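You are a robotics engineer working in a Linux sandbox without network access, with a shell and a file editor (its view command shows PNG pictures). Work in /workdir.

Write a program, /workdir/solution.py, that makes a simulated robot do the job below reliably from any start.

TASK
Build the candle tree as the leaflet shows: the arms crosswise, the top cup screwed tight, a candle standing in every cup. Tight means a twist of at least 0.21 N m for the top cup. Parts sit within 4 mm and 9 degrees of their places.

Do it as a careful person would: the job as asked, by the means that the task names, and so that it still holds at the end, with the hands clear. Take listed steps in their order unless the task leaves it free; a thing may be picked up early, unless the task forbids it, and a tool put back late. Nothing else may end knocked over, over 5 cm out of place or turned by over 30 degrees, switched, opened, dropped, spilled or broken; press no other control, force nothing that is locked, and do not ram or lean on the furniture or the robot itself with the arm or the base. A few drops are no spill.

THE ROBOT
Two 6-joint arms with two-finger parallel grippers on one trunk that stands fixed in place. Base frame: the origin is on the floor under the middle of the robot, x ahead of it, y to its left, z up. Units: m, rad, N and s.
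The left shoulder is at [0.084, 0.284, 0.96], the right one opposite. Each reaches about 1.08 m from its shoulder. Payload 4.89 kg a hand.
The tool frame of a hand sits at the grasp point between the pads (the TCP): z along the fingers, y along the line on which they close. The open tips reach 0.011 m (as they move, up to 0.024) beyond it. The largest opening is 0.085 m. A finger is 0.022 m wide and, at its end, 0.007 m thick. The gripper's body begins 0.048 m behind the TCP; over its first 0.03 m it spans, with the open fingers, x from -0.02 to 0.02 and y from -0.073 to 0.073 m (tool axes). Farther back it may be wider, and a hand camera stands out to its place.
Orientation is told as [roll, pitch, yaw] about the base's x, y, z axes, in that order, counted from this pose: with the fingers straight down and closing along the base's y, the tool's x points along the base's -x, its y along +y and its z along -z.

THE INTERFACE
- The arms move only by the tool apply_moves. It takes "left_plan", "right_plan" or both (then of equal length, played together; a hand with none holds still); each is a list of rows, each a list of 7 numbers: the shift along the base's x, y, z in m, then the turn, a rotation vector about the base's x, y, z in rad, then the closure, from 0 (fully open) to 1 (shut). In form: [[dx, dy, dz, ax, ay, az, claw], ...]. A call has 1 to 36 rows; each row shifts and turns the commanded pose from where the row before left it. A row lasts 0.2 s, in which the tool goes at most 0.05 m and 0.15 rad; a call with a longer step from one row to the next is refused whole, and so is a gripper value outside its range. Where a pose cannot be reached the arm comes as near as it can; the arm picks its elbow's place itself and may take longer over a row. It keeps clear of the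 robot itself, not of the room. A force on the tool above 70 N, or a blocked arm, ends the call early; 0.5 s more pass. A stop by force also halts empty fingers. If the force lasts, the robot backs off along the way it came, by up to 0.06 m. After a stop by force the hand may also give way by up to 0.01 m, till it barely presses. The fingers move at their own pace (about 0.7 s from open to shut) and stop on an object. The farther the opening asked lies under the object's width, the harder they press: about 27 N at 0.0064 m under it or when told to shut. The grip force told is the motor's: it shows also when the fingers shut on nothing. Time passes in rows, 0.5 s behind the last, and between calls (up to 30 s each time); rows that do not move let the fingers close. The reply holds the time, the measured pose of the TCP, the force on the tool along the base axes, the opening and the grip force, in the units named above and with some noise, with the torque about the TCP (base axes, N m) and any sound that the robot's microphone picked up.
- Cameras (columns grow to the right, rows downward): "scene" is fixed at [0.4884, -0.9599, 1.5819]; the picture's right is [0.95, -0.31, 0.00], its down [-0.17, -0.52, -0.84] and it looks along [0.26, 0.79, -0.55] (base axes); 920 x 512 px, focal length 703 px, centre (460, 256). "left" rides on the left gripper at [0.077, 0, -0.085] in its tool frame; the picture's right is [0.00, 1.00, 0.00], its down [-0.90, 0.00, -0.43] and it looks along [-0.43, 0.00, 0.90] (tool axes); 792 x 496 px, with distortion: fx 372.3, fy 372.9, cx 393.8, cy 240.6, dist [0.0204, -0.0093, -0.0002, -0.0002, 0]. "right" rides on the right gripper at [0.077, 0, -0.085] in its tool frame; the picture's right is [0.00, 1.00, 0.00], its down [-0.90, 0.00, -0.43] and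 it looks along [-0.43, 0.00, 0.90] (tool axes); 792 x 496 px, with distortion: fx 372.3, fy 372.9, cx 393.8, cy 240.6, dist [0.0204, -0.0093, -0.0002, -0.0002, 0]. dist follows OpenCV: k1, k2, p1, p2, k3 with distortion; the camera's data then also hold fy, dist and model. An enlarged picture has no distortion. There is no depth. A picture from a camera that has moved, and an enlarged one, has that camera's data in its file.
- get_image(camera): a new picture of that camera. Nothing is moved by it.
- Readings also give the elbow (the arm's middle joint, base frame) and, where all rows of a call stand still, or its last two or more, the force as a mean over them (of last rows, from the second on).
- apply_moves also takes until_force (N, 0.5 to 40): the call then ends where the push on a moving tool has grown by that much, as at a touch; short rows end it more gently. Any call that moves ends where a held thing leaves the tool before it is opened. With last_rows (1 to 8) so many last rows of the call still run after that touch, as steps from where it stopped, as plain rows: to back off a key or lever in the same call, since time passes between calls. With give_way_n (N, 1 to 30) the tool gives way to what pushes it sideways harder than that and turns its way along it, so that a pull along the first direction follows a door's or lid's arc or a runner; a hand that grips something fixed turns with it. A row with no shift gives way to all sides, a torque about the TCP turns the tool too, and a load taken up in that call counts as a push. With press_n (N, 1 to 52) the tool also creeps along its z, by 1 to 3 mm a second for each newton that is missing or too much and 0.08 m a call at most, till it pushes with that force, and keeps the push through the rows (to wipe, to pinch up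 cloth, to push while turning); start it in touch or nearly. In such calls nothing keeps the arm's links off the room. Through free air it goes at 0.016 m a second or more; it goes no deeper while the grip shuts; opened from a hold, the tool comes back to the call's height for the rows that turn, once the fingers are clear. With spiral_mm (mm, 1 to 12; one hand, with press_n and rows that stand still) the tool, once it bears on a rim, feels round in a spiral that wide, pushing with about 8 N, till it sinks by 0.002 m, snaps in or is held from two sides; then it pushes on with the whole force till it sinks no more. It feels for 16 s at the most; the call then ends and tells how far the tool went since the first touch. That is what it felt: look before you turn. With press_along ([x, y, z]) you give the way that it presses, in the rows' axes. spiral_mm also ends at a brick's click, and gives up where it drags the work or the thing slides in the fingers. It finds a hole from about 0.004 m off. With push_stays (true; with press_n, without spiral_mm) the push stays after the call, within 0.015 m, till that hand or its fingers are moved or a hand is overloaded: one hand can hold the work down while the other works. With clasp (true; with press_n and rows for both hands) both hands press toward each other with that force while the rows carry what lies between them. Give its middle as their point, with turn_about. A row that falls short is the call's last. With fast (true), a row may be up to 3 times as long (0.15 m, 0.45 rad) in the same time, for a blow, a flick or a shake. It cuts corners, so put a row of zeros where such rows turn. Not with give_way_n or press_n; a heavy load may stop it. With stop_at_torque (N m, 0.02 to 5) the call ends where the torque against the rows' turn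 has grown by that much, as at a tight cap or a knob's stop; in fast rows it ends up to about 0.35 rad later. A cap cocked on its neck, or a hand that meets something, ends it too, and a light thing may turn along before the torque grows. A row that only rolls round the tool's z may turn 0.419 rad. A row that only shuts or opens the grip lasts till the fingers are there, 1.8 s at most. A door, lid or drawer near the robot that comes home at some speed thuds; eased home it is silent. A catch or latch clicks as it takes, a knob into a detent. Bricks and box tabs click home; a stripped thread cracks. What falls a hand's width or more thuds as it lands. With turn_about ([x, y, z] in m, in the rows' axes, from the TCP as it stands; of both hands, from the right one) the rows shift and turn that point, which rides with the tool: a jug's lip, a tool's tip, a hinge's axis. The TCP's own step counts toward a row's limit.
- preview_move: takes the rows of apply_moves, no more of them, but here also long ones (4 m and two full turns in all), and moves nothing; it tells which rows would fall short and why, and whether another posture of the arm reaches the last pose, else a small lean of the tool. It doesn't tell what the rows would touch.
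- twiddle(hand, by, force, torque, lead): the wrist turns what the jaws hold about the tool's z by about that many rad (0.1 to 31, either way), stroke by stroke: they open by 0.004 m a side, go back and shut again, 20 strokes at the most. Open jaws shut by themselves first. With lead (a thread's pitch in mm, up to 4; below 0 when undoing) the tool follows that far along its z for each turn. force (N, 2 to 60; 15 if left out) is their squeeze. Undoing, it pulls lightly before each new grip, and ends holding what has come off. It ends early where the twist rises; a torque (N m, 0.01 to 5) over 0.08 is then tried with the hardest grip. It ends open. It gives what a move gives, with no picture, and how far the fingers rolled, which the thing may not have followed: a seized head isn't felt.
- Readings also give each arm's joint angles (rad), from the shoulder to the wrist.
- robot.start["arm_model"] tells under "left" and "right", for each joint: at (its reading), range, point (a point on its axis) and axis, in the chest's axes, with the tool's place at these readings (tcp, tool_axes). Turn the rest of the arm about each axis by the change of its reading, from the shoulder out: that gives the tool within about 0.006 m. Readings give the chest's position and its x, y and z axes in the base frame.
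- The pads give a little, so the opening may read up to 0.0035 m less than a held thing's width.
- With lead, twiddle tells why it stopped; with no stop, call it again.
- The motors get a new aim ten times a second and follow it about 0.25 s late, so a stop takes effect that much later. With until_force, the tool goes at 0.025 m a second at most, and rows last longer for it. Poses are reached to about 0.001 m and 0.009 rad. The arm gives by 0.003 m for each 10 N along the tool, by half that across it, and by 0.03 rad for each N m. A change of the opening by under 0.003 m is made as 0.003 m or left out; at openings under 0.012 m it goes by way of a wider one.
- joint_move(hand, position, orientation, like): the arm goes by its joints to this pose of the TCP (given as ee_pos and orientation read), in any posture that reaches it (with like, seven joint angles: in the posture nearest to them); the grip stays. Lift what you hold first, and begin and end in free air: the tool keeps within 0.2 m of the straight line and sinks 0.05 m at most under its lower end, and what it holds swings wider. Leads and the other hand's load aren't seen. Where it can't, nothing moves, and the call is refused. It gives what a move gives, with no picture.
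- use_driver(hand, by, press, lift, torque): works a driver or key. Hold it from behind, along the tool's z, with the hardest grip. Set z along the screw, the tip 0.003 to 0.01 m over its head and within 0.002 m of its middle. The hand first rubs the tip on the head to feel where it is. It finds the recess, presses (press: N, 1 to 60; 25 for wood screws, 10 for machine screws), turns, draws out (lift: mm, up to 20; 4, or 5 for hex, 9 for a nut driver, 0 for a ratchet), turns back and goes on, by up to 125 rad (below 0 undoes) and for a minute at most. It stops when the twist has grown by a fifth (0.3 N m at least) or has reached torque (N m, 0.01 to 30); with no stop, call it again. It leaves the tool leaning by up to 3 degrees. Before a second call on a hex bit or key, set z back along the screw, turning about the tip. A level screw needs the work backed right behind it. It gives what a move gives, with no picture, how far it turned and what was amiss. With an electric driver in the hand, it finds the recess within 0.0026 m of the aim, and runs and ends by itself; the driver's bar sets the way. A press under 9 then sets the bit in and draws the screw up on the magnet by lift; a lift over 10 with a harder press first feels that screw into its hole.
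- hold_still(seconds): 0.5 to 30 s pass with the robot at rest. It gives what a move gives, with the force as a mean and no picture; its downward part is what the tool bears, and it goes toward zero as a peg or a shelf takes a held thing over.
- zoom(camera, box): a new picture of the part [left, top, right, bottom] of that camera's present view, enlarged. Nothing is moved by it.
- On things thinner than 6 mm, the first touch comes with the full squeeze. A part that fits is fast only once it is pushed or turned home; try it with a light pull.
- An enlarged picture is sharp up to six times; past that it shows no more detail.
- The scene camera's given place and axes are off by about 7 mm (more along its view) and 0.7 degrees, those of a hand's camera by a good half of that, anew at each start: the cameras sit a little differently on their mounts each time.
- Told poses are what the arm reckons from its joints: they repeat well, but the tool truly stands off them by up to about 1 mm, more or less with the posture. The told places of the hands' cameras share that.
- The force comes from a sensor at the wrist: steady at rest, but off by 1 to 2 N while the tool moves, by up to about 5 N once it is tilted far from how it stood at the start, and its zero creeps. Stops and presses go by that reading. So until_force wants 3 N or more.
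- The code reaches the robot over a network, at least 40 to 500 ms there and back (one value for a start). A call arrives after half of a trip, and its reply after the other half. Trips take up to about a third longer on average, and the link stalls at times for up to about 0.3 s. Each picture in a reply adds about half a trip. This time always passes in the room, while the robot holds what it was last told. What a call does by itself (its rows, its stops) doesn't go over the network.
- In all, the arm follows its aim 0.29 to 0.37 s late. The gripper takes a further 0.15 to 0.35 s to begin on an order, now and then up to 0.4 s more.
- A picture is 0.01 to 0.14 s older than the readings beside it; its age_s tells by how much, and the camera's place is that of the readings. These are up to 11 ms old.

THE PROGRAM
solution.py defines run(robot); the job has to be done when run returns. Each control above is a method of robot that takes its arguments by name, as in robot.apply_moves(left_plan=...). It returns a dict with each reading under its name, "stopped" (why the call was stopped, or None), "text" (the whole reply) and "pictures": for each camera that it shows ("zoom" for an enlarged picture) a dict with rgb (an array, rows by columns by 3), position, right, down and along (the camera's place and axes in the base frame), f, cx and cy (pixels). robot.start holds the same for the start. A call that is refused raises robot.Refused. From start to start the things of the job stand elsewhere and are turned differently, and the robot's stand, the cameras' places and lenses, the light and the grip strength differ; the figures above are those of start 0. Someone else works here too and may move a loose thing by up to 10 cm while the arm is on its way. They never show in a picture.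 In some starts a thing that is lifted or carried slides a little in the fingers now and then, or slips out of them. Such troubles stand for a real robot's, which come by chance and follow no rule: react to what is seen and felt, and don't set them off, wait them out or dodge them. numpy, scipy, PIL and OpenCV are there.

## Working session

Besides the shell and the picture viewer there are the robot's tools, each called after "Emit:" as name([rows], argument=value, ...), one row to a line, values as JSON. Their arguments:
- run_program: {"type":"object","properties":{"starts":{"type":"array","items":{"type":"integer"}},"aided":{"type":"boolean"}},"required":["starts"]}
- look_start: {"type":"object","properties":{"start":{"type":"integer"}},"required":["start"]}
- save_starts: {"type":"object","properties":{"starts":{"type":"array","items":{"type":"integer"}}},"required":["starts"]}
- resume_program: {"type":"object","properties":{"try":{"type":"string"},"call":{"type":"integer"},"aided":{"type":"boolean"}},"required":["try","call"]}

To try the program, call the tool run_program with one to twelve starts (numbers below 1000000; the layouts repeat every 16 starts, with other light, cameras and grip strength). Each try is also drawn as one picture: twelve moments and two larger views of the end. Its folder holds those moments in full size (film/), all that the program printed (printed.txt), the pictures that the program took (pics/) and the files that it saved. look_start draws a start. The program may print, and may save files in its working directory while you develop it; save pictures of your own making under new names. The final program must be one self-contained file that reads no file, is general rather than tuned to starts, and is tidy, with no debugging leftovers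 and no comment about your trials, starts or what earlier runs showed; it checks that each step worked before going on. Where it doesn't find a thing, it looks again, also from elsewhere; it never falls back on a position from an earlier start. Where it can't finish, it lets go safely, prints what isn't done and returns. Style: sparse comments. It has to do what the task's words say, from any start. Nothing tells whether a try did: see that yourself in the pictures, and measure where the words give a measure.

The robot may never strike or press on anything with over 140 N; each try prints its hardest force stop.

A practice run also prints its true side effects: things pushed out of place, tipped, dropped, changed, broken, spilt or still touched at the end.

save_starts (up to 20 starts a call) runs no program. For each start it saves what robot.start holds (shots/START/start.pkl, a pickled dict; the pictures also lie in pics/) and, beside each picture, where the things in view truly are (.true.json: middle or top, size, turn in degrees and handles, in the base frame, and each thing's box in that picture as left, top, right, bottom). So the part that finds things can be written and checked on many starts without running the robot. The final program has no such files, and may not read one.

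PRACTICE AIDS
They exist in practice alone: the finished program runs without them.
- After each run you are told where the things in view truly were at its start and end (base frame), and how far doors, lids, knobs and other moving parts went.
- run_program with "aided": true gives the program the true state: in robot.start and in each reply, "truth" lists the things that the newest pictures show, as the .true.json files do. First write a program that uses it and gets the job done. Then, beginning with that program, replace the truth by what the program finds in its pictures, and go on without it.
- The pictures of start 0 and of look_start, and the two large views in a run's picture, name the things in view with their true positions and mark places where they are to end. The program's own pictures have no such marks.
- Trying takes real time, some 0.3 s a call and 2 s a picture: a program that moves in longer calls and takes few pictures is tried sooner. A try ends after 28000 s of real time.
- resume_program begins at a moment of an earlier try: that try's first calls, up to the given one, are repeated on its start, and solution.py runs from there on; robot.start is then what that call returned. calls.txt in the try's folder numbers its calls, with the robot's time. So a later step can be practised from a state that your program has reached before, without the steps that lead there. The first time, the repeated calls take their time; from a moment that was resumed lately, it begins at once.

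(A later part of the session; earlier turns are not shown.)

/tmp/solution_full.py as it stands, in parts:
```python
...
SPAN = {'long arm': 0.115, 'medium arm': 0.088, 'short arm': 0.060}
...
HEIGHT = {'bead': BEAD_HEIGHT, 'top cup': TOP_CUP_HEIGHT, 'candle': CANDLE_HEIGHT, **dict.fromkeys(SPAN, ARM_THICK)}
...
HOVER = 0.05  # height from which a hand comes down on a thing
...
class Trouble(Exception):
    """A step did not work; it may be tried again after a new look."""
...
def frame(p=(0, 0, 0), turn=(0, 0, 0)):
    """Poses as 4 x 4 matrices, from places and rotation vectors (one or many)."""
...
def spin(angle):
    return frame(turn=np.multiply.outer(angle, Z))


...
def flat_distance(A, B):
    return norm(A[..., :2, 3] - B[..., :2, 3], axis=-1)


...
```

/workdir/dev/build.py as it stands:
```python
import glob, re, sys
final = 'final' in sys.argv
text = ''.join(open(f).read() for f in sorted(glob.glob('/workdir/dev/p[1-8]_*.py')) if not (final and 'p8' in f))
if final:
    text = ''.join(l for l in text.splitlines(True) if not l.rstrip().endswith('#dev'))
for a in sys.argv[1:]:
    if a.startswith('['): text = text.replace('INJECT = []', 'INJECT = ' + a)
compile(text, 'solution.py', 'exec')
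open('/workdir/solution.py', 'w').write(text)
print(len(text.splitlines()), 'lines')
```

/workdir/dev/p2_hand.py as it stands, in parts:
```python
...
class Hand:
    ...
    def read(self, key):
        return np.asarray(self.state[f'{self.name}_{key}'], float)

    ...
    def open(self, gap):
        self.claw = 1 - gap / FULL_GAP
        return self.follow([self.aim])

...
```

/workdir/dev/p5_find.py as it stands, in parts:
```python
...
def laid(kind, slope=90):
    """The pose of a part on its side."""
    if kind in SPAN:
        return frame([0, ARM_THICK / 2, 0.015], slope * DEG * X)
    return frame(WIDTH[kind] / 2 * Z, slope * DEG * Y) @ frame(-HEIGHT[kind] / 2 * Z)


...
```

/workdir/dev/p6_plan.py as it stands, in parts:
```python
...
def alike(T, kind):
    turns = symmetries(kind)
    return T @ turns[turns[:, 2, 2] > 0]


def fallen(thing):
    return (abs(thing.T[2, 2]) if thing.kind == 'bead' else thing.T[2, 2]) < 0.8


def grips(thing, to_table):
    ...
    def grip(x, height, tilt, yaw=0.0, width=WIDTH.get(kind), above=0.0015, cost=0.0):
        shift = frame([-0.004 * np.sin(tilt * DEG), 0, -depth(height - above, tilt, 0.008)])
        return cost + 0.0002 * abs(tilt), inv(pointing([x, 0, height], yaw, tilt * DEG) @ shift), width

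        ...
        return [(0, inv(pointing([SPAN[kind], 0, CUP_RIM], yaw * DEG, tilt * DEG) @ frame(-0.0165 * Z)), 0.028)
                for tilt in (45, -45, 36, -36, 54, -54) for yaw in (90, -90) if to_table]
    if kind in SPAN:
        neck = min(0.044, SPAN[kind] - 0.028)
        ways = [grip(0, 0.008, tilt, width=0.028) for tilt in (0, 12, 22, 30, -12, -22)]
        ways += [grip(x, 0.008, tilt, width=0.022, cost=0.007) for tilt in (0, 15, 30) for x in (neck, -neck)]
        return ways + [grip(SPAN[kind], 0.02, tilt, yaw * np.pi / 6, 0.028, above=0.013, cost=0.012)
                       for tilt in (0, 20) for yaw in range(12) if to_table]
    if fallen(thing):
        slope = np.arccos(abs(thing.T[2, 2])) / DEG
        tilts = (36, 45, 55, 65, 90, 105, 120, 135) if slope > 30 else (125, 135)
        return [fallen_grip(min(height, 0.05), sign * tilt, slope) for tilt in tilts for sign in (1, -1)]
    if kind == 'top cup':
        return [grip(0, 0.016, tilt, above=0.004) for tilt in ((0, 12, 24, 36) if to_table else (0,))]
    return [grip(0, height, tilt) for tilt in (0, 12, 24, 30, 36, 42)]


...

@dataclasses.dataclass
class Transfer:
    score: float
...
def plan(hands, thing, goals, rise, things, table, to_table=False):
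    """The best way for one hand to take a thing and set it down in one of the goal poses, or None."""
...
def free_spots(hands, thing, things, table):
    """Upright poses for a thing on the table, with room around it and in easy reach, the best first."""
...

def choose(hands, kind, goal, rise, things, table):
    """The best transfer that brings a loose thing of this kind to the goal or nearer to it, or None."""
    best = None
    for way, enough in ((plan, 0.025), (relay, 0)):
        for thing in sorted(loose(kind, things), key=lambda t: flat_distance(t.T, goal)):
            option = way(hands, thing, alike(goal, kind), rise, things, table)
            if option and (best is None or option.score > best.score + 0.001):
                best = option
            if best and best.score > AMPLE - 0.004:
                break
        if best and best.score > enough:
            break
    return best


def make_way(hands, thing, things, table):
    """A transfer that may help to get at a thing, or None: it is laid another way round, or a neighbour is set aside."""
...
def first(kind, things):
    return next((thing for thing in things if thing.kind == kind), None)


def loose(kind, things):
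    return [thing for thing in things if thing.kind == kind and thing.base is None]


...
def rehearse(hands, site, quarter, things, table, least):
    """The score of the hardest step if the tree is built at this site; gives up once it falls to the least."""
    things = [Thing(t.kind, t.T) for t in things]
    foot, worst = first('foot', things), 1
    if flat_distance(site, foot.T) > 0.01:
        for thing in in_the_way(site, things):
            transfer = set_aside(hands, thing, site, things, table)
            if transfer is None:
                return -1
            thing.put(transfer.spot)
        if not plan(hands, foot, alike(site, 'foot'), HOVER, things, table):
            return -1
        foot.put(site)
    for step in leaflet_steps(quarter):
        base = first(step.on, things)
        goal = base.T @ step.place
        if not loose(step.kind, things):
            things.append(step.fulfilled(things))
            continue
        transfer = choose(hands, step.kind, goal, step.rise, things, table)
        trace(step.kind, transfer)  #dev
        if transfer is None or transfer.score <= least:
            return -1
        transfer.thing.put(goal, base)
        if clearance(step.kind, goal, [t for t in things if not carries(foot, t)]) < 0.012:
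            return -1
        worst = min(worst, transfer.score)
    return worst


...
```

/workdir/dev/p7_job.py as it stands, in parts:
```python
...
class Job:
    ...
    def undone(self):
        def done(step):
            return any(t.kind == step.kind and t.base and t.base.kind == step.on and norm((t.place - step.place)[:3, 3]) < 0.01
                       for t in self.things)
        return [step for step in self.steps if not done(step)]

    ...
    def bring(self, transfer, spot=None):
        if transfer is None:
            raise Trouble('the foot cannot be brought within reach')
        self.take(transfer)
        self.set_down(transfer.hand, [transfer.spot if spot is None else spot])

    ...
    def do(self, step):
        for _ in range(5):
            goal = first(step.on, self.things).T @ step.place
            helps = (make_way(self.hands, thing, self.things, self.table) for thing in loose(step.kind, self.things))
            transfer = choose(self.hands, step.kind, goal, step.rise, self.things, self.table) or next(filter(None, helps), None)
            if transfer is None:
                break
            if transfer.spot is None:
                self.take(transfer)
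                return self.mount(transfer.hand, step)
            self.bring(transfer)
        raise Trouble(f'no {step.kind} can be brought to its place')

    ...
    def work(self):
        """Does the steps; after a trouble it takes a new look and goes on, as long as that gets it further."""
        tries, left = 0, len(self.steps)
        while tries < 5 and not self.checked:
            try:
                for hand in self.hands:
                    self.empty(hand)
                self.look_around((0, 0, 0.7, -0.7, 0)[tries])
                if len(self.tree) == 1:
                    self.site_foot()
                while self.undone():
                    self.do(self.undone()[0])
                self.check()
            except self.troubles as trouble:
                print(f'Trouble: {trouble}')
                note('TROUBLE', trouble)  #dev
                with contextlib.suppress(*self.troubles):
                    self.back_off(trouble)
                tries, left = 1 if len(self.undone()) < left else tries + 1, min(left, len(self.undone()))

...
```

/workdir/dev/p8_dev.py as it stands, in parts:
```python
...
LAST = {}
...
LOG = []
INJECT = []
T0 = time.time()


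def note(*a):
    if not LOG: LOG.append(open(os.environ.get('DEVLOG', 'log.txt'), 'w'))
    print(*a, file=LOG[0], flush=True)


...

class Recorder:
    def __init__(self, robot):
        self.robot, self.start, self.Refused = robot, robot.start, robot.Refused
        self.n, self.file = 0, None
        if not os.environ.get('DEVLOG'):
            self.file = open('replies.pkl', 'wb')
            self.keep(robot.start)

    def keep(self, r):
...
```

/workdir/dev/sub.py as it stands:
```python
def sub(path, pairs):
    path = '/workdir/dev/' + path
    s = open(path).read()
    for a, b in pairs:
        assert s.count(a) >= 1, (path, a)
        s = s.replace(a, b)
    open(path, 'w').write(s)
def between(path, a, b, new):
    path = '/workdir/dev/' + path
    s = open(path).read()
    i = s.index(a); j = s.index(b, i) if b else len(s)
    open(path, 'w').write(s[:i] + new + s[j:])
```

```bash
cd /workdir; cat > /tmp/e.py <<'E'
exec(open('dev/sub.py').read())
sub('p6_plan.py', [
('''def choose(hands, kind, goal, rise, things, table):
    """The best transfer that brings a loose thing of this kind to the goal or nearer to it, or None."""
''', '''def choose(hands, parts, goal, rise, things, table):
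    """The best transfer that brings one of the parts to the goal or nearer to it, or None."""
'''),
('''        for thing in sorted(loose(kind, things), key=lambda t: flat_distance(t.T, goal)):
            option = way(hands, thing, alike(goal, kind), rise, things, table)
''', '''        for thing in sorted(parts, key=lambda t: flat_distance(t.T, goal)):
            option = way(hands, thing, alike(goal, thing.kind), rise, things, table)
'''),
('''        transfer = choose(hands, step.kind, goal, step.rise, things, table)
''', '''        transfer = choose(hands, loose(step.kind, things), goal, step.rise, things, table)
'''),
('''@dataclasses.dataclass
class Step:''', '''def options(hands, step, things, table):
    """Transfers toward a step, or None for those that won't do, the best first; what has fallen is picked up first."""
    goal, parts = first(step.on, things).T @ step.place, loose(step.kind, things)
    for group in (list(filter(fallen, parts)), [thing for thing in parts if not fallen(thing)]):
        yield choose(hands, group, goal, step.rise, things, table)
        yield from (make_way(hands, thing, things, table) for thing in group)


@dataclasses.dataclass
class Step:'''),
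])
sub('p7_job.py', [
('''            goal = first(step.on, self.things).T @ step.place
            helps = (make_way(self.hands, thing, self.things, self.table) for thing in loose(step.kind, self.things))
            transfer = choose(self.hands, step.kind, goal, step.rise, self.things, self.table) or next(filter(None, helps), None)
''', '''            transfer = next(filter(None, options(self.hands, step, self.things, self.table)), None)
''')])
E
python3 /tmp/e.py; sed -i 's/choose(hands, step.kind, goal/choose(hands, [t], goal/' /tmp/t18.py; python3 /tmp/t18.py /tmp/s60.pkl | head -3; python dev/build.py "[('bead',3),('arm',3),('cup',1),('candle',3),('candle',7)]"
```

```text
medium arm [0.71  0.342 0.753] [ 0.019 -1.    -0.   ] [ 1.     0.019 -0.001]
choose ('medium arm', 'left', 0.046, 36, (array([0.64 , 0.19 , 0.739]), 0)) 0.311810889
make_way ('medium arm', 'left', 0.049, 54, (array([0.634, 0.19 , 0.754]), 90)) 0.6696214330000001
1717 lines
```

Emit:
run_program(starts=[60,57], aided=true)

```text
start 60: the program ran to its end; ended at 1353 s after 527 calls; force stops 0; side effects: none; picture: runs/026_start60/film.png
truly, at the start (base frame, m): candle tree foot middle [0.896, 0.02, 0.822], turned -22.0 degrees; birch bead middle [0.943, 0.184, 0.754], turned -54.0 degrees; long arm middle [0.878, 0.506, 0.753], turned -16.0 degrees; birch bead middle [0.724, 0.207, 0.754], turned -81.0 degrees; medium arm middle [0.71, 0.376, 0.753], turned 4.0 degrees; birch bead middle [0.777, 0.063, 0.754], turned -170.0 degrees; short arm middle [0.89, 0.304, 0.753], turned 78.0 degrees; beeswax candle middle [0.802, -0.136, 0.788], turned -90.0 degrees; beeswax candle middle [0.802, -0.192, 0.788], turned -90.0 degrees; beeswax candle middle [0.802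, -0.248, 0.788], turned -90.0 degrees; beeswax candle middle [0.802, -0.304, 0.788], turned -90.0 degrees; beeswax candle middle [0.858, -0.164, 0.788], turned -90.0 degrees; beeswax candle middle [0.858, -0.22, 0.788], turned -90.0 degrees; beeswax candle middle [0.858, -0.276, 0.788], turned -90.0 degrees; top cup middle [0.95, -0.237, 0.757], turned -138.0 degrees
truly, at the end (base frame, m): candle tree foot middle [0.845, 0.144, 0.822], turned -22.0 degrees; birch bead middle [0.845, 0.144, 0.866], turned -8.0 degrees; long arm middle [0.845, 0.143, 0.813], turned 66.0 degrees; birch bead middle [0.846, 0.143, 0.826], turned -73.0 degrees; medium arm middle [0.845, 0.143, 0.853], turned -25.0 degrees; birch bead middle [0.846, 0.143, 0.786], turned -162.0 degrees; short arm middle [0.845, 0.144, 0.893], turned -115.0 degrees; beeswax candle middle [0.892, 0.248, 0.854], turned -18.0 degrees; beeswax candle middle [0.925, 0.106, 0.894], turned -71.0 degrees; beeswax candle middle [0.871, 0.198, 0.934], turned -70.0 degrees; beeswax candle middle [0.845, 0.143, 0.954], turned -68.0 degrees; beeswax candle middle [0.799, 0.038, 0.854], turned -135.0 degrees; beeswax candle middle [0.765, 0.181, 0.894], turned -40.0 degrees; beeswax candle middle [0.82, 0.089, 0.934], turned -70.0 degrees; top cup middle [0.845, 0.144, 0.909], turned 96.0 degrees
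Trouble: the bead slipped out of the left hand
Trouble: the medium arm slipped out of the left hand
Trouble: the top cup slipped out of the right hand
Trouble: the candle slipped out of the right hand
The candle tree is built.

start 57: the program ran to its end; ended at 1545 s after 635 calls; force stops 0; side effects: none; picture: runs/026_start57/film.png
truly, at the start (base frame, m): candle tree foot middle [0.736, 0.09, 0.822], turned 96.0 degrees; birch bead middle [0.819, 0.569, 0.754], turned -27.0 degrees; long arm middle [0.685, 0.443, 0.753], turned -90.0 degrees; birch bead middle [1.008, 0.475, 0.754], turned 138.0 degrees; medium arm middle [0.733, 0.431, 0.753], turned -90.0 degrees; birch bead middle [0.777, 0.218, 0.754], turned -170.0 degrees; short arm middle [0.856, 0.388, 0.753], turned -133.0 degrees; beeswax candle middle [0.802, -0.036, 0.788], turned -90.0 degrees; beeswax candle middle [0.802, -0.092, 0.788], turned -90.0 degrees; beeswax candle middle [0.802, -0.148, 0.788], turned -90.0 degrees; beeswax candle middle [0.802, -0.204, 0.788], turned -90.0 degrees; beeswax candle middle [0.858, -0.064, 0.788], turned -90.0 degrees; beeswax candle middle [0.858, -0.12, 0.788], turned -90.0 degrees; beeswax candle middle [0.858, -0.176, 0.788], turned -90.0 degrees; top cup middle [0.84, -0.316, 0.757], turned -47.0 degrees
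truly, at the end (base frame, m): candle tree foot middle [0.736, 0.09, 0.822], turned 96.0 degrees; birch bead middle [0.736, 0.091, 0.866], turned -50.0 degrees; long arm middle [0.736, 0.09, 0.813], turned -176.0 degrees; birch bead middle [0.736, 0.09, 0.826], turned 129.0 degrees; medium arm middle [0.736, 0.09, 0.853], turned 92.0 degrees; birch bead middle [0.737, 0.09, 0.786], turned -148.0 degrees; short arm middle [0.736, 0.09, 0.893], turned -179.0 degrees; beeswax candle middle [0.85, 0.098, 0.854], turned -56.0 degrees; beeswax candle middle [0.621, 0.083, 0.854], turned 180.0 degrees; beeswax candle middle [0.738, 0.003, 0.894], turned -103.0 degrees; beeswax candle middle [0.676, 0.089, 0.934], turned -59.0 degrees; beeswax candle middle [0.798, 0.025, 0.75], turned -88.0 degrees; beeswax candle middle [0.733, 0.178, 0.894], turned -103.0 degrees; beeswax candle middle [0.795, 0.091, 0.934], turned -59.0 degrees; top cup middle [0.736, 0.09, 0.909], turned -49.0 degrees
Trouble: the bead slipped out of the left hand
Trouble: the long arm slipped out of the left hand
Trouble: the top cup slipped out of the right hand
Trouble: the top cup lies badly in the fingers
Trouble: the candle slipped out of the right hand
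Trouble: the candle slipped out of the right hand
Trouble: no candle can be brought to its place
Trouble: no candle can be brought to its place
Trouble: no candle can be brought to its place
Trouble: no candle can be brought to its place
Trouble: no candle can be brought to its place
Not done: candle on the top cup
The candle tree is not finished.
```

```bash
cd /workdir; for s in 60 57; do echo "=== $s"; grep -v "^      " runs/026_start$s/log.txt | awk '/INJECT/{c=1} c' | grep -E "INJECT|TROUBLE|find|take|held top|held med|loose med|loose top" | cut -c1-260 | tail -48; done
```

```text
=== 60
TROUBLE the bead slipped out of the left hand
find bead [(0.77, array([0.973, 0.225, 0.753]), 0)] rest [(0.69, array([0.973, 0.225, 0.753]), 83), (0.68, array([0.973, 0.225, 0.753]), 71)] [err [ 0.2 -1.4 -1.2] lean 0.0 true 180]
find bead [(0.74, array([0.973, 0.225, 0.753]), 0)] rest [(0.63, array([0.973, 0.225, 0.754]), 62), (0.63, array([0.973, 0.225, 0.754]), 83)] [err [-0.1 -1.  -0.7] lean 0.0 true 180]
take bead left 0.042 tilt 42 0.052000000000000005 0.032 [0.777 0.062 0.739] 
take long arm left 0.042 tilt 30 0.048 0.028 [0.878 0.505 0.738] 
take bead left 0.043 tilt 36 0.052000000000000005 0.032 [0.724 0.206 0.739] 
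take medium arm left 0.046 tilt 12 0.048 0.028 [0.71  0.375 0.739] 
  loose medium arm 0.81 [0.324 0.547 0.432] 0.1 [err [ 0.2 -0.  -0.4] yaw 0.5 lean 0.0 true 0]
  loose medium arm 0.8 [ 0.063 -0.166 -0.048] -0.0 [err [ 0.2 -0.2 -0.5] yaw 0.5 lean 0.0 true 0]
INJECT medium arm 0
TROUBLE the medium arm slipped out of the left hand
find medium arm [(0.79, array([0.708, 0.376, 0.744]), 0)] rest [(0.43, array([0.683, 0.374, 0.741]), 175), (0.36, array([1.019, 0.668, 0.758]), 19)] [err [-0.5 -0.3 -1.1] yaw -0.5 lean 0.0 true 0]
find medium arm [(0.83, array([0.709, 0.376, 0.745]), 0)] rest [(0.37, array([0.716, 0.38 , 0.74 ]), 68), (0.33, array([0.711, 0.376, 0.746]), 67)] [err [-0.5 -0.2 -0.5] yaw -0.4 lean 0.0 true 0]
take medium arm left 0.046 tilt 12 0.048 0.028 [0.709 0.376 0.739] 
  loose medium arm 0.81 [0.463 0.252 0.088] 0.0 [err [-0.   0.1 -0.4] yaw -0.4 lean 0.0 true 0]
  loose medium arm 0.81 [ 0.047 -0.159 -0.213] -0.0 [err [ 0.  -0.1 -0.6] yaw -0.4 lean 0.0 true 0]
  held medium arm 0.78 [-0.143  0.021 -0.004] [ 0.019 -0.162 -0.007] [err [ 0.5 -0.6 -0.9] yaw -0.1 lean 0.1 true 0]
  held medium arm 0.78 [-0.017  0.003  0.012] [ 0.    -0.053 -0.001] [err [ 0.6 -0.3 -1. ] yaw -0.1 lean 0.1 true 0]
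take bead left 0.047 tilt 12 0.052000000000000005 0.032 [0.973 0.225 0.739] 
take short arm left 0.048 tilt 0 0.048 0.028 [0.89  0.304 0.739] 
take top cup right 0.047 tilt 12 0.05160000000000001 0.0316 [ 0.951 -0.238  0.74 ] relay
  loose top cup 0.76 [ 0.062  0.101 -0.02 ] 0.0 [err [ 1.  -0.9  0.1] lean 0.0 true 0]
  loose top cup 0.8 [ 0.459  0.253 -0.198] 0.0 [err [ 1.5 -0.7 -0.1] lean 0.0 true 0]
INJECT top cup 0
TROUBLE the top cup slipped out of the right hand
find top cup [(0.74, array([ 0.953, -0.239,  0.757]), 0)] rest [(0.59, array([0.977, 0.682, 0.75 ]), 119), (0.57, array([1.059, 0.676, 0.761]), 118)] [err [ 0.6 -1.5 -0.4] lean 0.0 true 0]
find top cup [(0.74, array([ 0.952, -0.24 ,  0.757]), 0)] rest [(0.4, array([ 0.957, -0.239,  0.749]), 105), (0.38, array([ 0.954, -0.239,  0.755]), 91)] [err [ 0.3 -1.5  0.3] lean 0.0 true 0]
take top cup right 0.047 tilt 12 0.05160000000000001 0.0316 [ 0.952 -0.24   0.74 ] relay
  loose top cup 0.8 [0.229 0.371 0.014] 0.0 [err [ 0.5 -1.2  0.3] lean 0.0 true 0]
  loose top cup 0.8 [ 0.182  0.27  -0.218] 0.0 [err [ 0.7 -0.9  0.1] lean 0.0 true 0]
  held top cup 0.76 [-1.382 -0.82  -0.081] [-0.078 -0.263  0.106] [err [ 1.  -0.6 -0.4] lean 0.1 true 0]
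  loose top cup 0.81 [-0.55  -0.37   0.227] 0.0 [err [ 1.4 -1.4 -0.6] lean 0.0 true 0]
take top cup left 0.05 tilt 0 0.05160000000000001 0.0316 [ 0.639 -0.2    0.739] 
  loose top cup 0.79 [-1.181  0.378 -0.03 ] -0.0 [err [ 0.3 -1.  -0.6] lean 0.0 true 0]
  loose top cup 0.81 [-0.173  0.532  0.132] -0.0 [err [ 0.1 -0.5 -0.5] lean 0.0 true 0]
  held top cup 0.78 [-0.308 -0.007 -0.178] [ 0.057 -0.33  -0.   ] [err [-0.   0.1 -1. ] lean 0.6 true 0]
  held top cup 0.79 [-0.036  0.    -0.05 ] [ 0.02  -0.173 -0.   ] [err [-0.4 -0.3 -1. ] lean 0.8 true 0]
take candle left 0.047 tilt 12 0.04 0.02 [ 0.802 -0.138  0.745] 
take candle right 0.05 tilt 0 0.04 0.02 [ 0.858 -0.166  0.746] 
INJECT candle 7
TROUBLE the candle slipped out of the right hand
find candle [(0.65, array([0.799, 0.006, 0.784]), 0)] rest [(0.41, array([0.815, 0.041, 0.784]), 0), (0.21, array([ 1.105, -0.463,  0.784]), 0)] [err [ 0.3 -1.1  4.7] lean 0.0 true 0]
take candle right 0.049 tilt 0 0.04 0.02 [0.799 0.006 0.745] 
take candle left 0.045 tilt 24 0.04 0.02 [ 0.802 -0.194  0.746] 
take candle right 0.045 tilt 24 0.04 0.02 [ 0.858 -0.222  0.746] 
take candle left 0.044 tilt 30 0.04 0.02 [ 0.802 -0.25   0.745] 
take candle right 0.045 tilt 24 0.04 0.02 [ 0.858 -0.278  0.746] 
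take candle right 0.044 tilt 30 0.04 0.02 [ 0.802 -0.306  0.745] 
=== 57
take medium arm left 0.045 tilt 12 0.048 0.028 [0.733 0.431 0.74 ] 
  loose medium arm 0.77 [ 0.658 -0.6   -0.059] 0.1 [err [ 0.4 -0.4  0.9] yaw -0.5 lean 0.0 true 0]
  loose medium arm 0.79 [-0.231 -0.049  0.011] -0.0 [err [ 0.2 -0.4  0.9] yaw -0.5 lean 0.0 true 0]
  held medium arm 0.76 [-0.159  0.003  0.1  ] [ 0.025 -0.064 -0.065] [err [0.  0.1 0.3] yaw -0.4 lean 0.4 true 0]
  held medium arm 0.73 [-0.001  0.014  0.001] [ 0.006 -0.072 -0.004] [err [ 0.1 -0.2  0. ] yaw 0.1 lean 0.3 true 0]
take bead left 0.05 tilt 0 0.052000000000000005 0.032 [0.819 0.57  0.74 ] 
take short arm left 0.049 tilt 0 0.048 0.028 [0.855 0.389 0.741] 
take top cup right 0.05 tilt 0 0.05160000000000001 0.0316 [ 0.839 -0.316  0.739] 
  loose top cup 0.79 [ 0.135 -0.555  0.08 ] -0.0 [err [-0.8 -0.2 -0.1] lean 0.0 true 0]
  loose top cup 0.78 [-0.048 -0.157  0.156] 0.0 [err [-0.9 -0.4  0.1] lean 0.0 true 0]
INJECT top cup 3
TROUBLE the top cup slipped out of the right hand
find top cup [(0.72, array([ 0.732, -0.353,  0.756]), 88)] rest [(0.51, array([ 0.733, -0.351,  0.753]), 102), (0.46, array([ 0.733, -0.35 ,  0.756]), 176)] [err [-0.6  0.3 -0.2] lean 88.0 true 87]
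find top cup [(0.62, array([ 0.732, -0.352,  0.756]), 89)] rest [(0.5, array([ 0.734, -0.352,  0.752]), 100), (0.46, array([ 0.734, -0.349,  0.757]), 105)] [err [-1.1  0.9  0.3] lean 89.2 true 87]
take top cup right 0.042 tilt 36 0.05160000000000001 0.0316 [ 0.727 -0.335  0.756] 
  loose top cup 0.75 [-0.732 -0.573 -0.051] -1.2 [err [-1.9  0.3  0.3] lean 86.7 true 87]
  loose top cup 0.75 [ 0.125  0.137 -0.141] 0.2 [err [-1.7  0.5  0.1] lean 86.6 true 87]
TROUBLE the top cup lies badly in the fingers
  held top cup 0.71 [-0.032 -0.55   0.016] [ 0.04   0.441 -0.093] [err [-1.1 -0.6  0.3] lean 0.4 true 2]
  loose top cup 0.79 [ 0.16   0.536 -0.233] -0.0 [err [ 0.2  0.5 -0. ] lean 0.0 true 0]
take top cup left 0.05 tilt 0 0.05160000000000001 0.0316 [ 0.639 -0.19   0.74 ] 
  loose top cup 0.76 [ 1.75  -0.262  0.017] -0.0 [err [0.3 0.1 0.1] lean 0.0 true 0]
  loose top cup 0.77 [0.141 0.344 0.294] -0.0 [err [0.4 0.5 0.4] lean 0.0 true 0]
  held top cup 0.75 [-0.02  -0.039 -0.457] [-0.008 -0.433 -0.002] [err [-0.5  0.1  0.4] lean 0.2 true 0]
  held top cup 0.74 [ 0.033 -0.033 -0.122] [ 0.021 -0.212  0.   ] [err [ 0.   0.3 -0.2] lean 0.5 true 0]
take candle left 0.049 tilt 0 0.04 0.02 [ 0.801 -0.036  0.745] 
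take candle right 0.05 tilt 0 0.04 0.02 [ 0.801 -0.092  0.745] 
INJECT candle 7
TROUBLE the candle slipped out of the right hand
find candle [] rest [(0.21, array([0.59 , 0.029, 0.785]), 0), (0.2, array([1.145, 0.764, 0.785]), 0)] 
find candle [(0.72, array([0.615, 0.   , 0.75 ]), 89), (0.52, array([0.596, 0.007, 0.75 ]), 90), (0.49, array([ 0.634, -0.006,  0.75 ]), 90)] rest [(0.43, array([ 0.613, -0.005,  0.757]), 75), (0.41, array([0.564, 0.012, 0.746]), 85)] [err [-1.5  0.4  0.1] lea
find candle [(0.72, array([0.616, 0.   , 0.749]), 90)] rest [(0.43, array([ 0.616, -0.003,  0.759]), 71), (0.19, array([ 0.612, -0.009,  0.763]), 108)] [err [-1.1  0.5 -0.9] lean 89.7 true 90]
take candle right 0.041 tilt 36 0.04 0.02 [ 0.652 -0.013  0.749] 
take candle right 0.05 tilt 0 0.04 0.02 [ 0.857 -0.064  0.746] 
INJECT candle 9
TROUBLE the candle slipped out of the right hand
find candle [] rest [(0.34, array([ 0.759, -0.004,  0.785]), 0), (0.27, array([0.783, 0.011, 0.785]), 0)] 
find candle [(0.5, array([0.793, 0.022, 0.757]), 88), (0.48, array([0.758, 0.024, 0.75 ]), 84)] rest [(0.44, array([0.8  , 0.022, 0.76 ]), 106), (0.44, array([0.815, 0.027, 0.748]), 93)] [err [-2.1 -2.4  7.2] lean 88.4 true 90]
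find candle [(0.54, array([0.793, 0.024, 0.754]), 81)] rest [(0.39, array([0.787, 0.031, 0.765]), 84), (0.39, array([0.782, 0.031, 0.76 ]), 84)] [err [-8.  -1.2  4.9] lean 80.5 true 90]
take candle right 0.05 tilt 0 0.04 0.02 [ 0.801 -0.148  0.745] 
take candle right 0.047 tilt 12 0.04 0.02 [ 0.857 -0.12   0.746] 
take candle right 0.048 tilt 12 0.04 0.02 [ 0.857 -0.176  0.746] 
take candle right 0.05 tilt 0 0.04 0.02 [ 0.801 -0.204  0.745] 
TROUBLE no candle can be brought to its place
TROUBLE no candle can be brought to its place
TROUBLE no candle can be brought to its place
TROUBLE no candle can be brought to its place
TROUBLE no candle can be brought to its place
```

```bash
cd /workdir; cat > /tmp/e.py <<'E'
exec(open('dev/sub.py').read())
sub('p6_plan.py', [
('''    if fallen(thing):
        slope =''', '''    if kind == 'top cup' and not to_table:
        return [] if fallen(thing) else [grip(0, 0.016, 0, above=0.004)]
    if fallen(thing):
        slope ='''),
("for tilt in ((0, 12, 24, 36) if to_table else (0,))]", "for tilt in (0, 12, 24, 36)]"),
])
sub('p7_job.py', [
('''                while self.undone():
''', '''                topple(self)  #dev
                while self.undone():
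''')])
sub('p8_dev.py', [
('class Recorder:', '''def topple(job):
    """Practice only: lays parts on their sides."""
    global fallen
    if not TOPPLE or LAST.get('toppled'): return
    LAST['toppled'] = True
    import random
    d = random.Random(str(job.hands[0].robot.start['pictures']['scene']['position']))
    real = fallen
    for kind, slopes in TOPPLE:
        kind = d.choice(list(SPAN)) if kind == 'arm' else kind
        thing = d.choice([t for t in loose(kind, job.things) if not real(t)])
        for slope in slopes:
            if kind in SPAN: fallen = lambda t: True
            found = None
            for spot in itertools.islice(free_spots(job.hands, thing, job.things, job.table), 2, 12):
                turns = [0, np.pi] if kind in SPAN else [d.uniform(0, 6.28) for _ in range(6)]
                for lying in spot @ spin(np.array(turns)) @ (laid(kind, slope) if slope < 180 else frame(HEIGHT[kind] * Z, np.pi * Y)):
                    t = found or plan(job.hands, thing, alike(lying, kind), HOVER, job.things, job.table, to_table=True)
                    if t and not found: found = dataclasses.replace(t, spot=lying)
            fallen = real
            note('TOPPLE', kind, slope, found and found.spot[:3, 2:].T)
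            if found:
                try: job.bring(found)
                except Trouble as e: note('TOPPLE trouble', e)
        if thing in job.things: job.things.remove(thing)
    raise Trouble('toppled')


class Recorder:'''),
('INJECT = []\n', 'INJECT = []\nTOPPLE = []\n')])
sub('build.py', [("compile(text", "    if a.startswith('T['): text = text.replace('TOPPLE = []', 'TOPPLE = ' + a[1:])\ncompile(text")])
E
python3 /tmp/e.py; python dev/build.py "T[('arm',[90]),('arm',[90]),('bead',[90]),('bead',[65]),('top cup',[90,180])]"
```

```text
1749 lines
```

Emit:
run_program(starts=[33,36,39,44], aided=true)

```text
start 33: the program crashed; ended at 120 s after 51 calls; force stops 0; side effects: none; picture: runs/027_start33/film.png
truly, at the start (base frame, m): candle tree foot middle [0.854, 0.148, 0.822], turned 157.0 degrees; birch bead middle [0.906, 0.344, 0.754], turned 42.0 degrees; long arm middle [0.686, 0.484, 0.753], turned -102.0 degrees; birch bead middle [0.708, 0.16, 0.754], turned -164.0 degrees; medium arm middle [0.818, 0.458, 0.753], turned -72.0 degrees; birch bead middle [0.664, 0.265, 0.754], turned 150.0 degrees; short arm middle [0.95, 0.531, 0.753], turned 43.0 degrees; beeswax candle middle [0.802, -0.086, 0.788], turned -90.0 degrees; beeswax candle middle [0.802, -0.142, 0.788], turned -90.0 degrees; beeswax candle middle [0.802, -0.198, 0.788], turned -90.0 degrees; beeswax candle middle [0.802, -0.254, 0.788], turned -90.0 degrees; beeswax candle middle [0.858, -0.114, 0.788], turned -90.0 degrees; beeswax candle middle [0.858, -0.17, 0.788], turned -90.0 degrees; beeswax candle middle [0.858, -0.226, 0.788], turned -90.0 degrees; top cup middle [0.704, -0.083, 0.757], turned -102.0 degrees
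truly, at the end (base frame, m): candle tree foot middle [0.854, 0.148, 0.822], turned 157.0 degrees; birch bead middle [0.906, 0.344, 0.754], turned 42.0 degrees; long arm middle [0.654, 0.089, 0.754], turned -90.0 degrees; birch bead middle [0.708, 0.16, 0.754], turned -164.0 degrees; medium arm middle [0.818, 0.458, 0.753], turned -72.0 degrees; birch bead middle [0.664, 0.265, 0.754], turned 150.0 degrees; short arm middle [0.95, 0.531, 0.753], turned 43.0 degrees; beeswax candle middle [0.802, -0.086, 0.788], turned -90.0 degrees; beeswax candle middle [0.802, -0.142, 0.788], turned -90.0 degrees; beeswax candle middle [0.802, -0.198, 0.788], turned -90.0 degrees; beeswax candle middle [0.802, -0.254, 0.788], turned -90.0 degrees; beeswax candle middle [0.858, -0.114, 0.788], turned -90.0 degrees; beeswax candle middle [0.858, -0.17, 0.788], turned -90.0 degrees; beeswax candle middle [0.858, -0.226, 0.788], turned -90.0 degrees; top cup middle [0.704, -0.083, 0.757], turned -102.0 degrees; leaflet middle [1.101, 0.182, 0.873], turned -100.0 degrees
Traceback (most recent call last):
  File "solution.py", line 1624, in run
    job.work()
    ~~~~~~~~^^
  File "solution.py", line 1591, in work
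    topple(self)  #dev
    ~~~~~~^^^^^^
  File "solution.py", line 1676, in topple
    thing = d.choice([t for t in loose(kind, job.things) if not real(t)])
IndexError: Cannot choose from an empty sequence

start 36: the program ran to its end; ended at 1396 s after 489 calls; force stops 0; side effects: tree bead1 on the floor; picture: runs/027_start36/film.png
truly, at the start (base frame, m): candle tree foot middle [0.784, 0.156, 0.822], turned 13.0 degrees; birch bead middle [0.899, 0.194, 0.754], turned -142.0 degrees; long arm middle [0.646, 0.244, 0.753], turned 99.0 degrees; birch bead middle [0.927, 0.122, 0.754], turned -115.0 degrees; medium arm middle [0.798, 0.389, 0.753], turned -74.0 degrees; birch bead middle [1.002, 0.487, 0.754], turned 2.0 degrees; short arm middle [0.942, 0.356, 0.753], turned 13.0 degrees; beeswax candle middle [0.802, -0.136, 0.788], turned -90.0 degrees; beeswax candle middle [0.802, -0.192, 0.788], turned -90.0 degrees; beeswax candle middle [0.802, -0.248, 0.788], turned -90.0 degrees; beeswax candle middle [0.802, -0.304, 0.788], turned -90.0 degrees; beeswax candle middle [0.858, -0.164, 0.788], turned -90.0 degrees; beeswax candle middle [0.858, -0.22, 0.788], turned -90.0 degrees; beeswax candle middle [0.858, -0.276, 0.788], turned -90.0 degrees; top cup middle [0.667, -0.185, 0.757], turned -42.0 degrees
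truly, at the end (base frame, m): candle tree foot middle [0.784, 0.156, 0.822], turned 13.0 degrees; birch bead middle [0.784, 0.155, 0.786], turned -159.0 degrees; long arm middle [0.784, 0.155, 0.813], turned -167.0 degrees; birch bead middle [0.406, 0.194, 0.016], turned 115.0 degrees; medium arm middle [0.784, 0.156, 0.853], turned -77.0 degrees; birch bead middle [0.785, 0.156, 0.826], turned -29.0 degrees; short arm middle [0.697, -0.014, 0.754], turned -150.0 degrees; beeswax candle middle [0.802, -0.136, 0.788], turned -90.0 degrees; beeswax candle middle [0.802, -0.192, 0.788], turned -90.0 degrees; beeswax candle middle [0.802, -0.248, 0.788], turned -90.0 degrees; beeswax candle middle [0.802, -0.304, 0.788], turned -90.0 degrees; beeswax candle middle [0.858, -0.164, 0.788], turned -90.0 degrees; beeswax candle middle [0.858, -0.22, 0.788], turned -90.0 degrees; beeswax candle middle [0.858, -0.276, 0.788], turned -90.0 degrees; top cup middle [0.639, -0.08, 0.757], turned 173.0 degrees
Trouble: toppled
Trouble: no bead can be brought to its place
Trouble: no bead can be brought to its place
Trouble: no bead can be brought to its place
Trouble: no bead can be brought to its place
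Trouble: no bead can be brought to its place
Not done: bead on the foot
Not done: short arm on the foot
Not done: top cup on the foot
Not done: candle on the long arm
Not done: candle on the long arm
Not done: candle on the medium arm
Not done: candle on the medium arm
Not done: candle on the short arm
Not done: candle on the short arm
Not done: candle on the top cup
Not done: screwing the top cup tight
The candle tree is not finished.

start 39: the program ran to its end; ended at 1223 s after 493 calls; force stops 0; side effects: none; picture: runs/027_start39/film.png
truly, at the start (base frame, m): candle tree foot middle [0.888, 0.131, 0.822], turned -98.0 degrees; birch bead middle [0.99, 0.228, 0.754], turned -177.0 degrees; long arm middle [0.685, 0.409, 0.753], turned -109.0 degrees; birch bead middle [0.91, 0.458, 0.754], turned -46.0 degrees; medium arm middle [0.795, 0.49, 0.753], turned 84.0 degrees; birch bead middle [0.994, 0.024, 0.754], turned 149.0 degrees; short arm middle [0.904, 0.334, 0.753], turned 138.0 degrees; beeswax candle middle [0.852, -0.086, 0.788], turned -90.0 degrees; beeswax candle middle [0.852, -0.142, 0.788], turned -90.0 degrees; beeswax candle middle [0.852, -0.198, 0.788], turned -90.0 degrees; beeswax candle middle [0.852, -0.254, 0.788], turned -90.0 degrees; beeswax candle middle [0.908, -0.114, 0.788], turned -90.0 degrees; beeswax candle middle [0.908, -0.17, 0.788], turned -90.0 degrees; beeswax candle middle [0.908, -0.226, 0.788], turned -90.0 degrees; top cup middle [0.791, 0.006, 0.757], turned -105.0 degrees
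truly, at the end (base frame, m): candle tree foot middle [0.811, 0.157, 0.822], turned -98.0 degrees; birch bead middle [0.811, 0.156, 0.786], turned 172.0 degrees; long arm middle [0.812, 0.157, 0.813], turned 82.0 degrees; birch bead middle [0.73, -0.09, 0.756], turned -148.0 degrees; medium arm middle [0.811, 0.157, 0.853], turned 172.0 degrees; birch bead middle [0.811, 0.157, 0.826], turned 141.0 degrees; short arm middle [0.694, 0.02, 0.754], turned 93.0 degrees; beeswax candle middle [0.852, -0.086, 0.788], turned -90.0 degrees; beeswax candle middle [0.852, -0.142, 0.788], turned -90.0 degrees; beeswax candle middle [0.852, -0.198, 0.788], turned -90.0 degrees; beeswax candle middle [0.852, -0.254, 0.788], turned -90.0 degrees; beeswax candle middle [0.908, -0.114, 0.788], turned -90.0 degrees; beeswax candle middle [0.908, -0.17, 0.788], turned -90.0 degrees; beeswax candle middle [0.908, -0.226, 0.788], turned -90.0 degrees; top cup middle [0.719, 0.117, 0.756], turned 31.0 degrees
Trouble: toppled
Trouble: no bead can be brought to its place
Trouble: no bead can be brought to its place
Trouble: no bead can be brought to its place
Trouble: no bead can be brought to its place
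Trouble: no bead can be brought to its place
Not done: bead on the foot
Not done: short arm on the foot
Not done: top cup on the foot
Not done: candle on the long arm
Not done: candle on the long arm
Not done: candle on the medium arm
Not done: candle on the medium arm
Not done: candle on the short arm
Not done: candle on the short arm
Not done: candle on the top cup
Not done: screwing the top cup tight
The candle tree is not finished.

start 44: the program ran to its end; ended at 333 s after 132 calls; force stops 0; side effects: tree cup on the floor; picture: runs/027_start44/film.png
truly, at the start (base frame, m): candle tree foot middle [0.896, 0.02, 0.822], turned -22.0 degrees; birch bead middle [0.943, 0.184, 0.754], turned -54.0 degrees; long arm middle [0.878, 0.506, 0.753], turned -16.0 degrees; birch bead middle [0.724, 0.207, 0.754], turned -81.0 degrees; medium arm middle [0.71, 0.376, 0.753], turned 4.0 degrees; birch bead middle [0.777, 0.063, 0.754], turned -170.0 degrees; short arm middle [0.89, 0.304, 0.753], turned 78.0 degrees; beeswax candle middle [0.802, -0.136, 0.788], turned -90.0 degrees; beeswax candle middle [0.802, -0.192, 0.788], turned -90.0 degrees; beeswax candle middle [0.802, -0.248, 0.788], turned -90.0 degrees; beeswax candle middle [0.802, -0.304, 0.788], turned -90.0 degrees; beeswax candle middle [0.858, -0.164, 0.788], turned -90.0 degrees; beeswax candle middle [0.858, -0.22, 0.788], turned -90.0 degrees; beeswax candle middle [0.858, -0.276, 0.788], turned -90.0 degrees; top cup middle [0.95, -0.237, 0.757], turned -138.0 degrees
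truly, at the end (base frame, m): candle tree foot middle [0.845, 0.145, 0.822], turned -22.0 degrees; birch bead middle [0.642, 0.069, 0.756], turned 49.0 degrees; long arm middle [0.662, -0.141, 0.754], turned -103.0 degrees; birch bead middle [0.792, 0.26, 0.754], turned -83.0 degrees; medium arm middle [0.71, 0.376, 0.753], turned 4.0 degrees; birch bead middle [0.777, 0.063, 0.754], turned -170.0 degrees; short arm middle [0.626, -0.074, 0.754], turned -90.0 degrees; beeswax candle middle [0.802, -0.136, 0.788], turned -90.0 degrees; beeswax candle middle [0.802, -0.192, 0.788], turned -90.0 degrees; beeswax candle middle [0.802, -0.248, 0.788], turned -90.0 degrees; beeswax candle middle [0.802, -0.304, 0.788], turned -90.0 degrees; beeswax candle middle [0.858, -0.164, 0.788], turned -90.0 degrees; beeswax candle middle [0.858, -0.22, 0.788], turned -90.0 degrees; beeswax candle middle [0.858, -0.276, 0.788], turned -90.0 degrees; top cup middle [0.324, 0.042, 0.016], turned 58.0 degrees
Trouble: toppled
Trouble: no place to put the top cup down
Trouble: no place to put the top cup down
Trouble: no place to put the top cup down
Trouble: no place to put the top cup down
Not done: bead on the foot
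Not done: long arm on the foot
Not done: bead on the foot
Not done: medium arm on the foot
Not done: bead on the foot
Not done: short arm on the foot
Not done: top cup on the foot
Not done: candle on the long arm
Not done: candle on the long arm
Not done: candle on the medium arm
Not done: candle on the medium arm
Not done: candle on the short arm
Not done: candle on the short arm
Not done: candle on the top cup
Not done: screwing the top cup tight
The candle tree is not finished.
```

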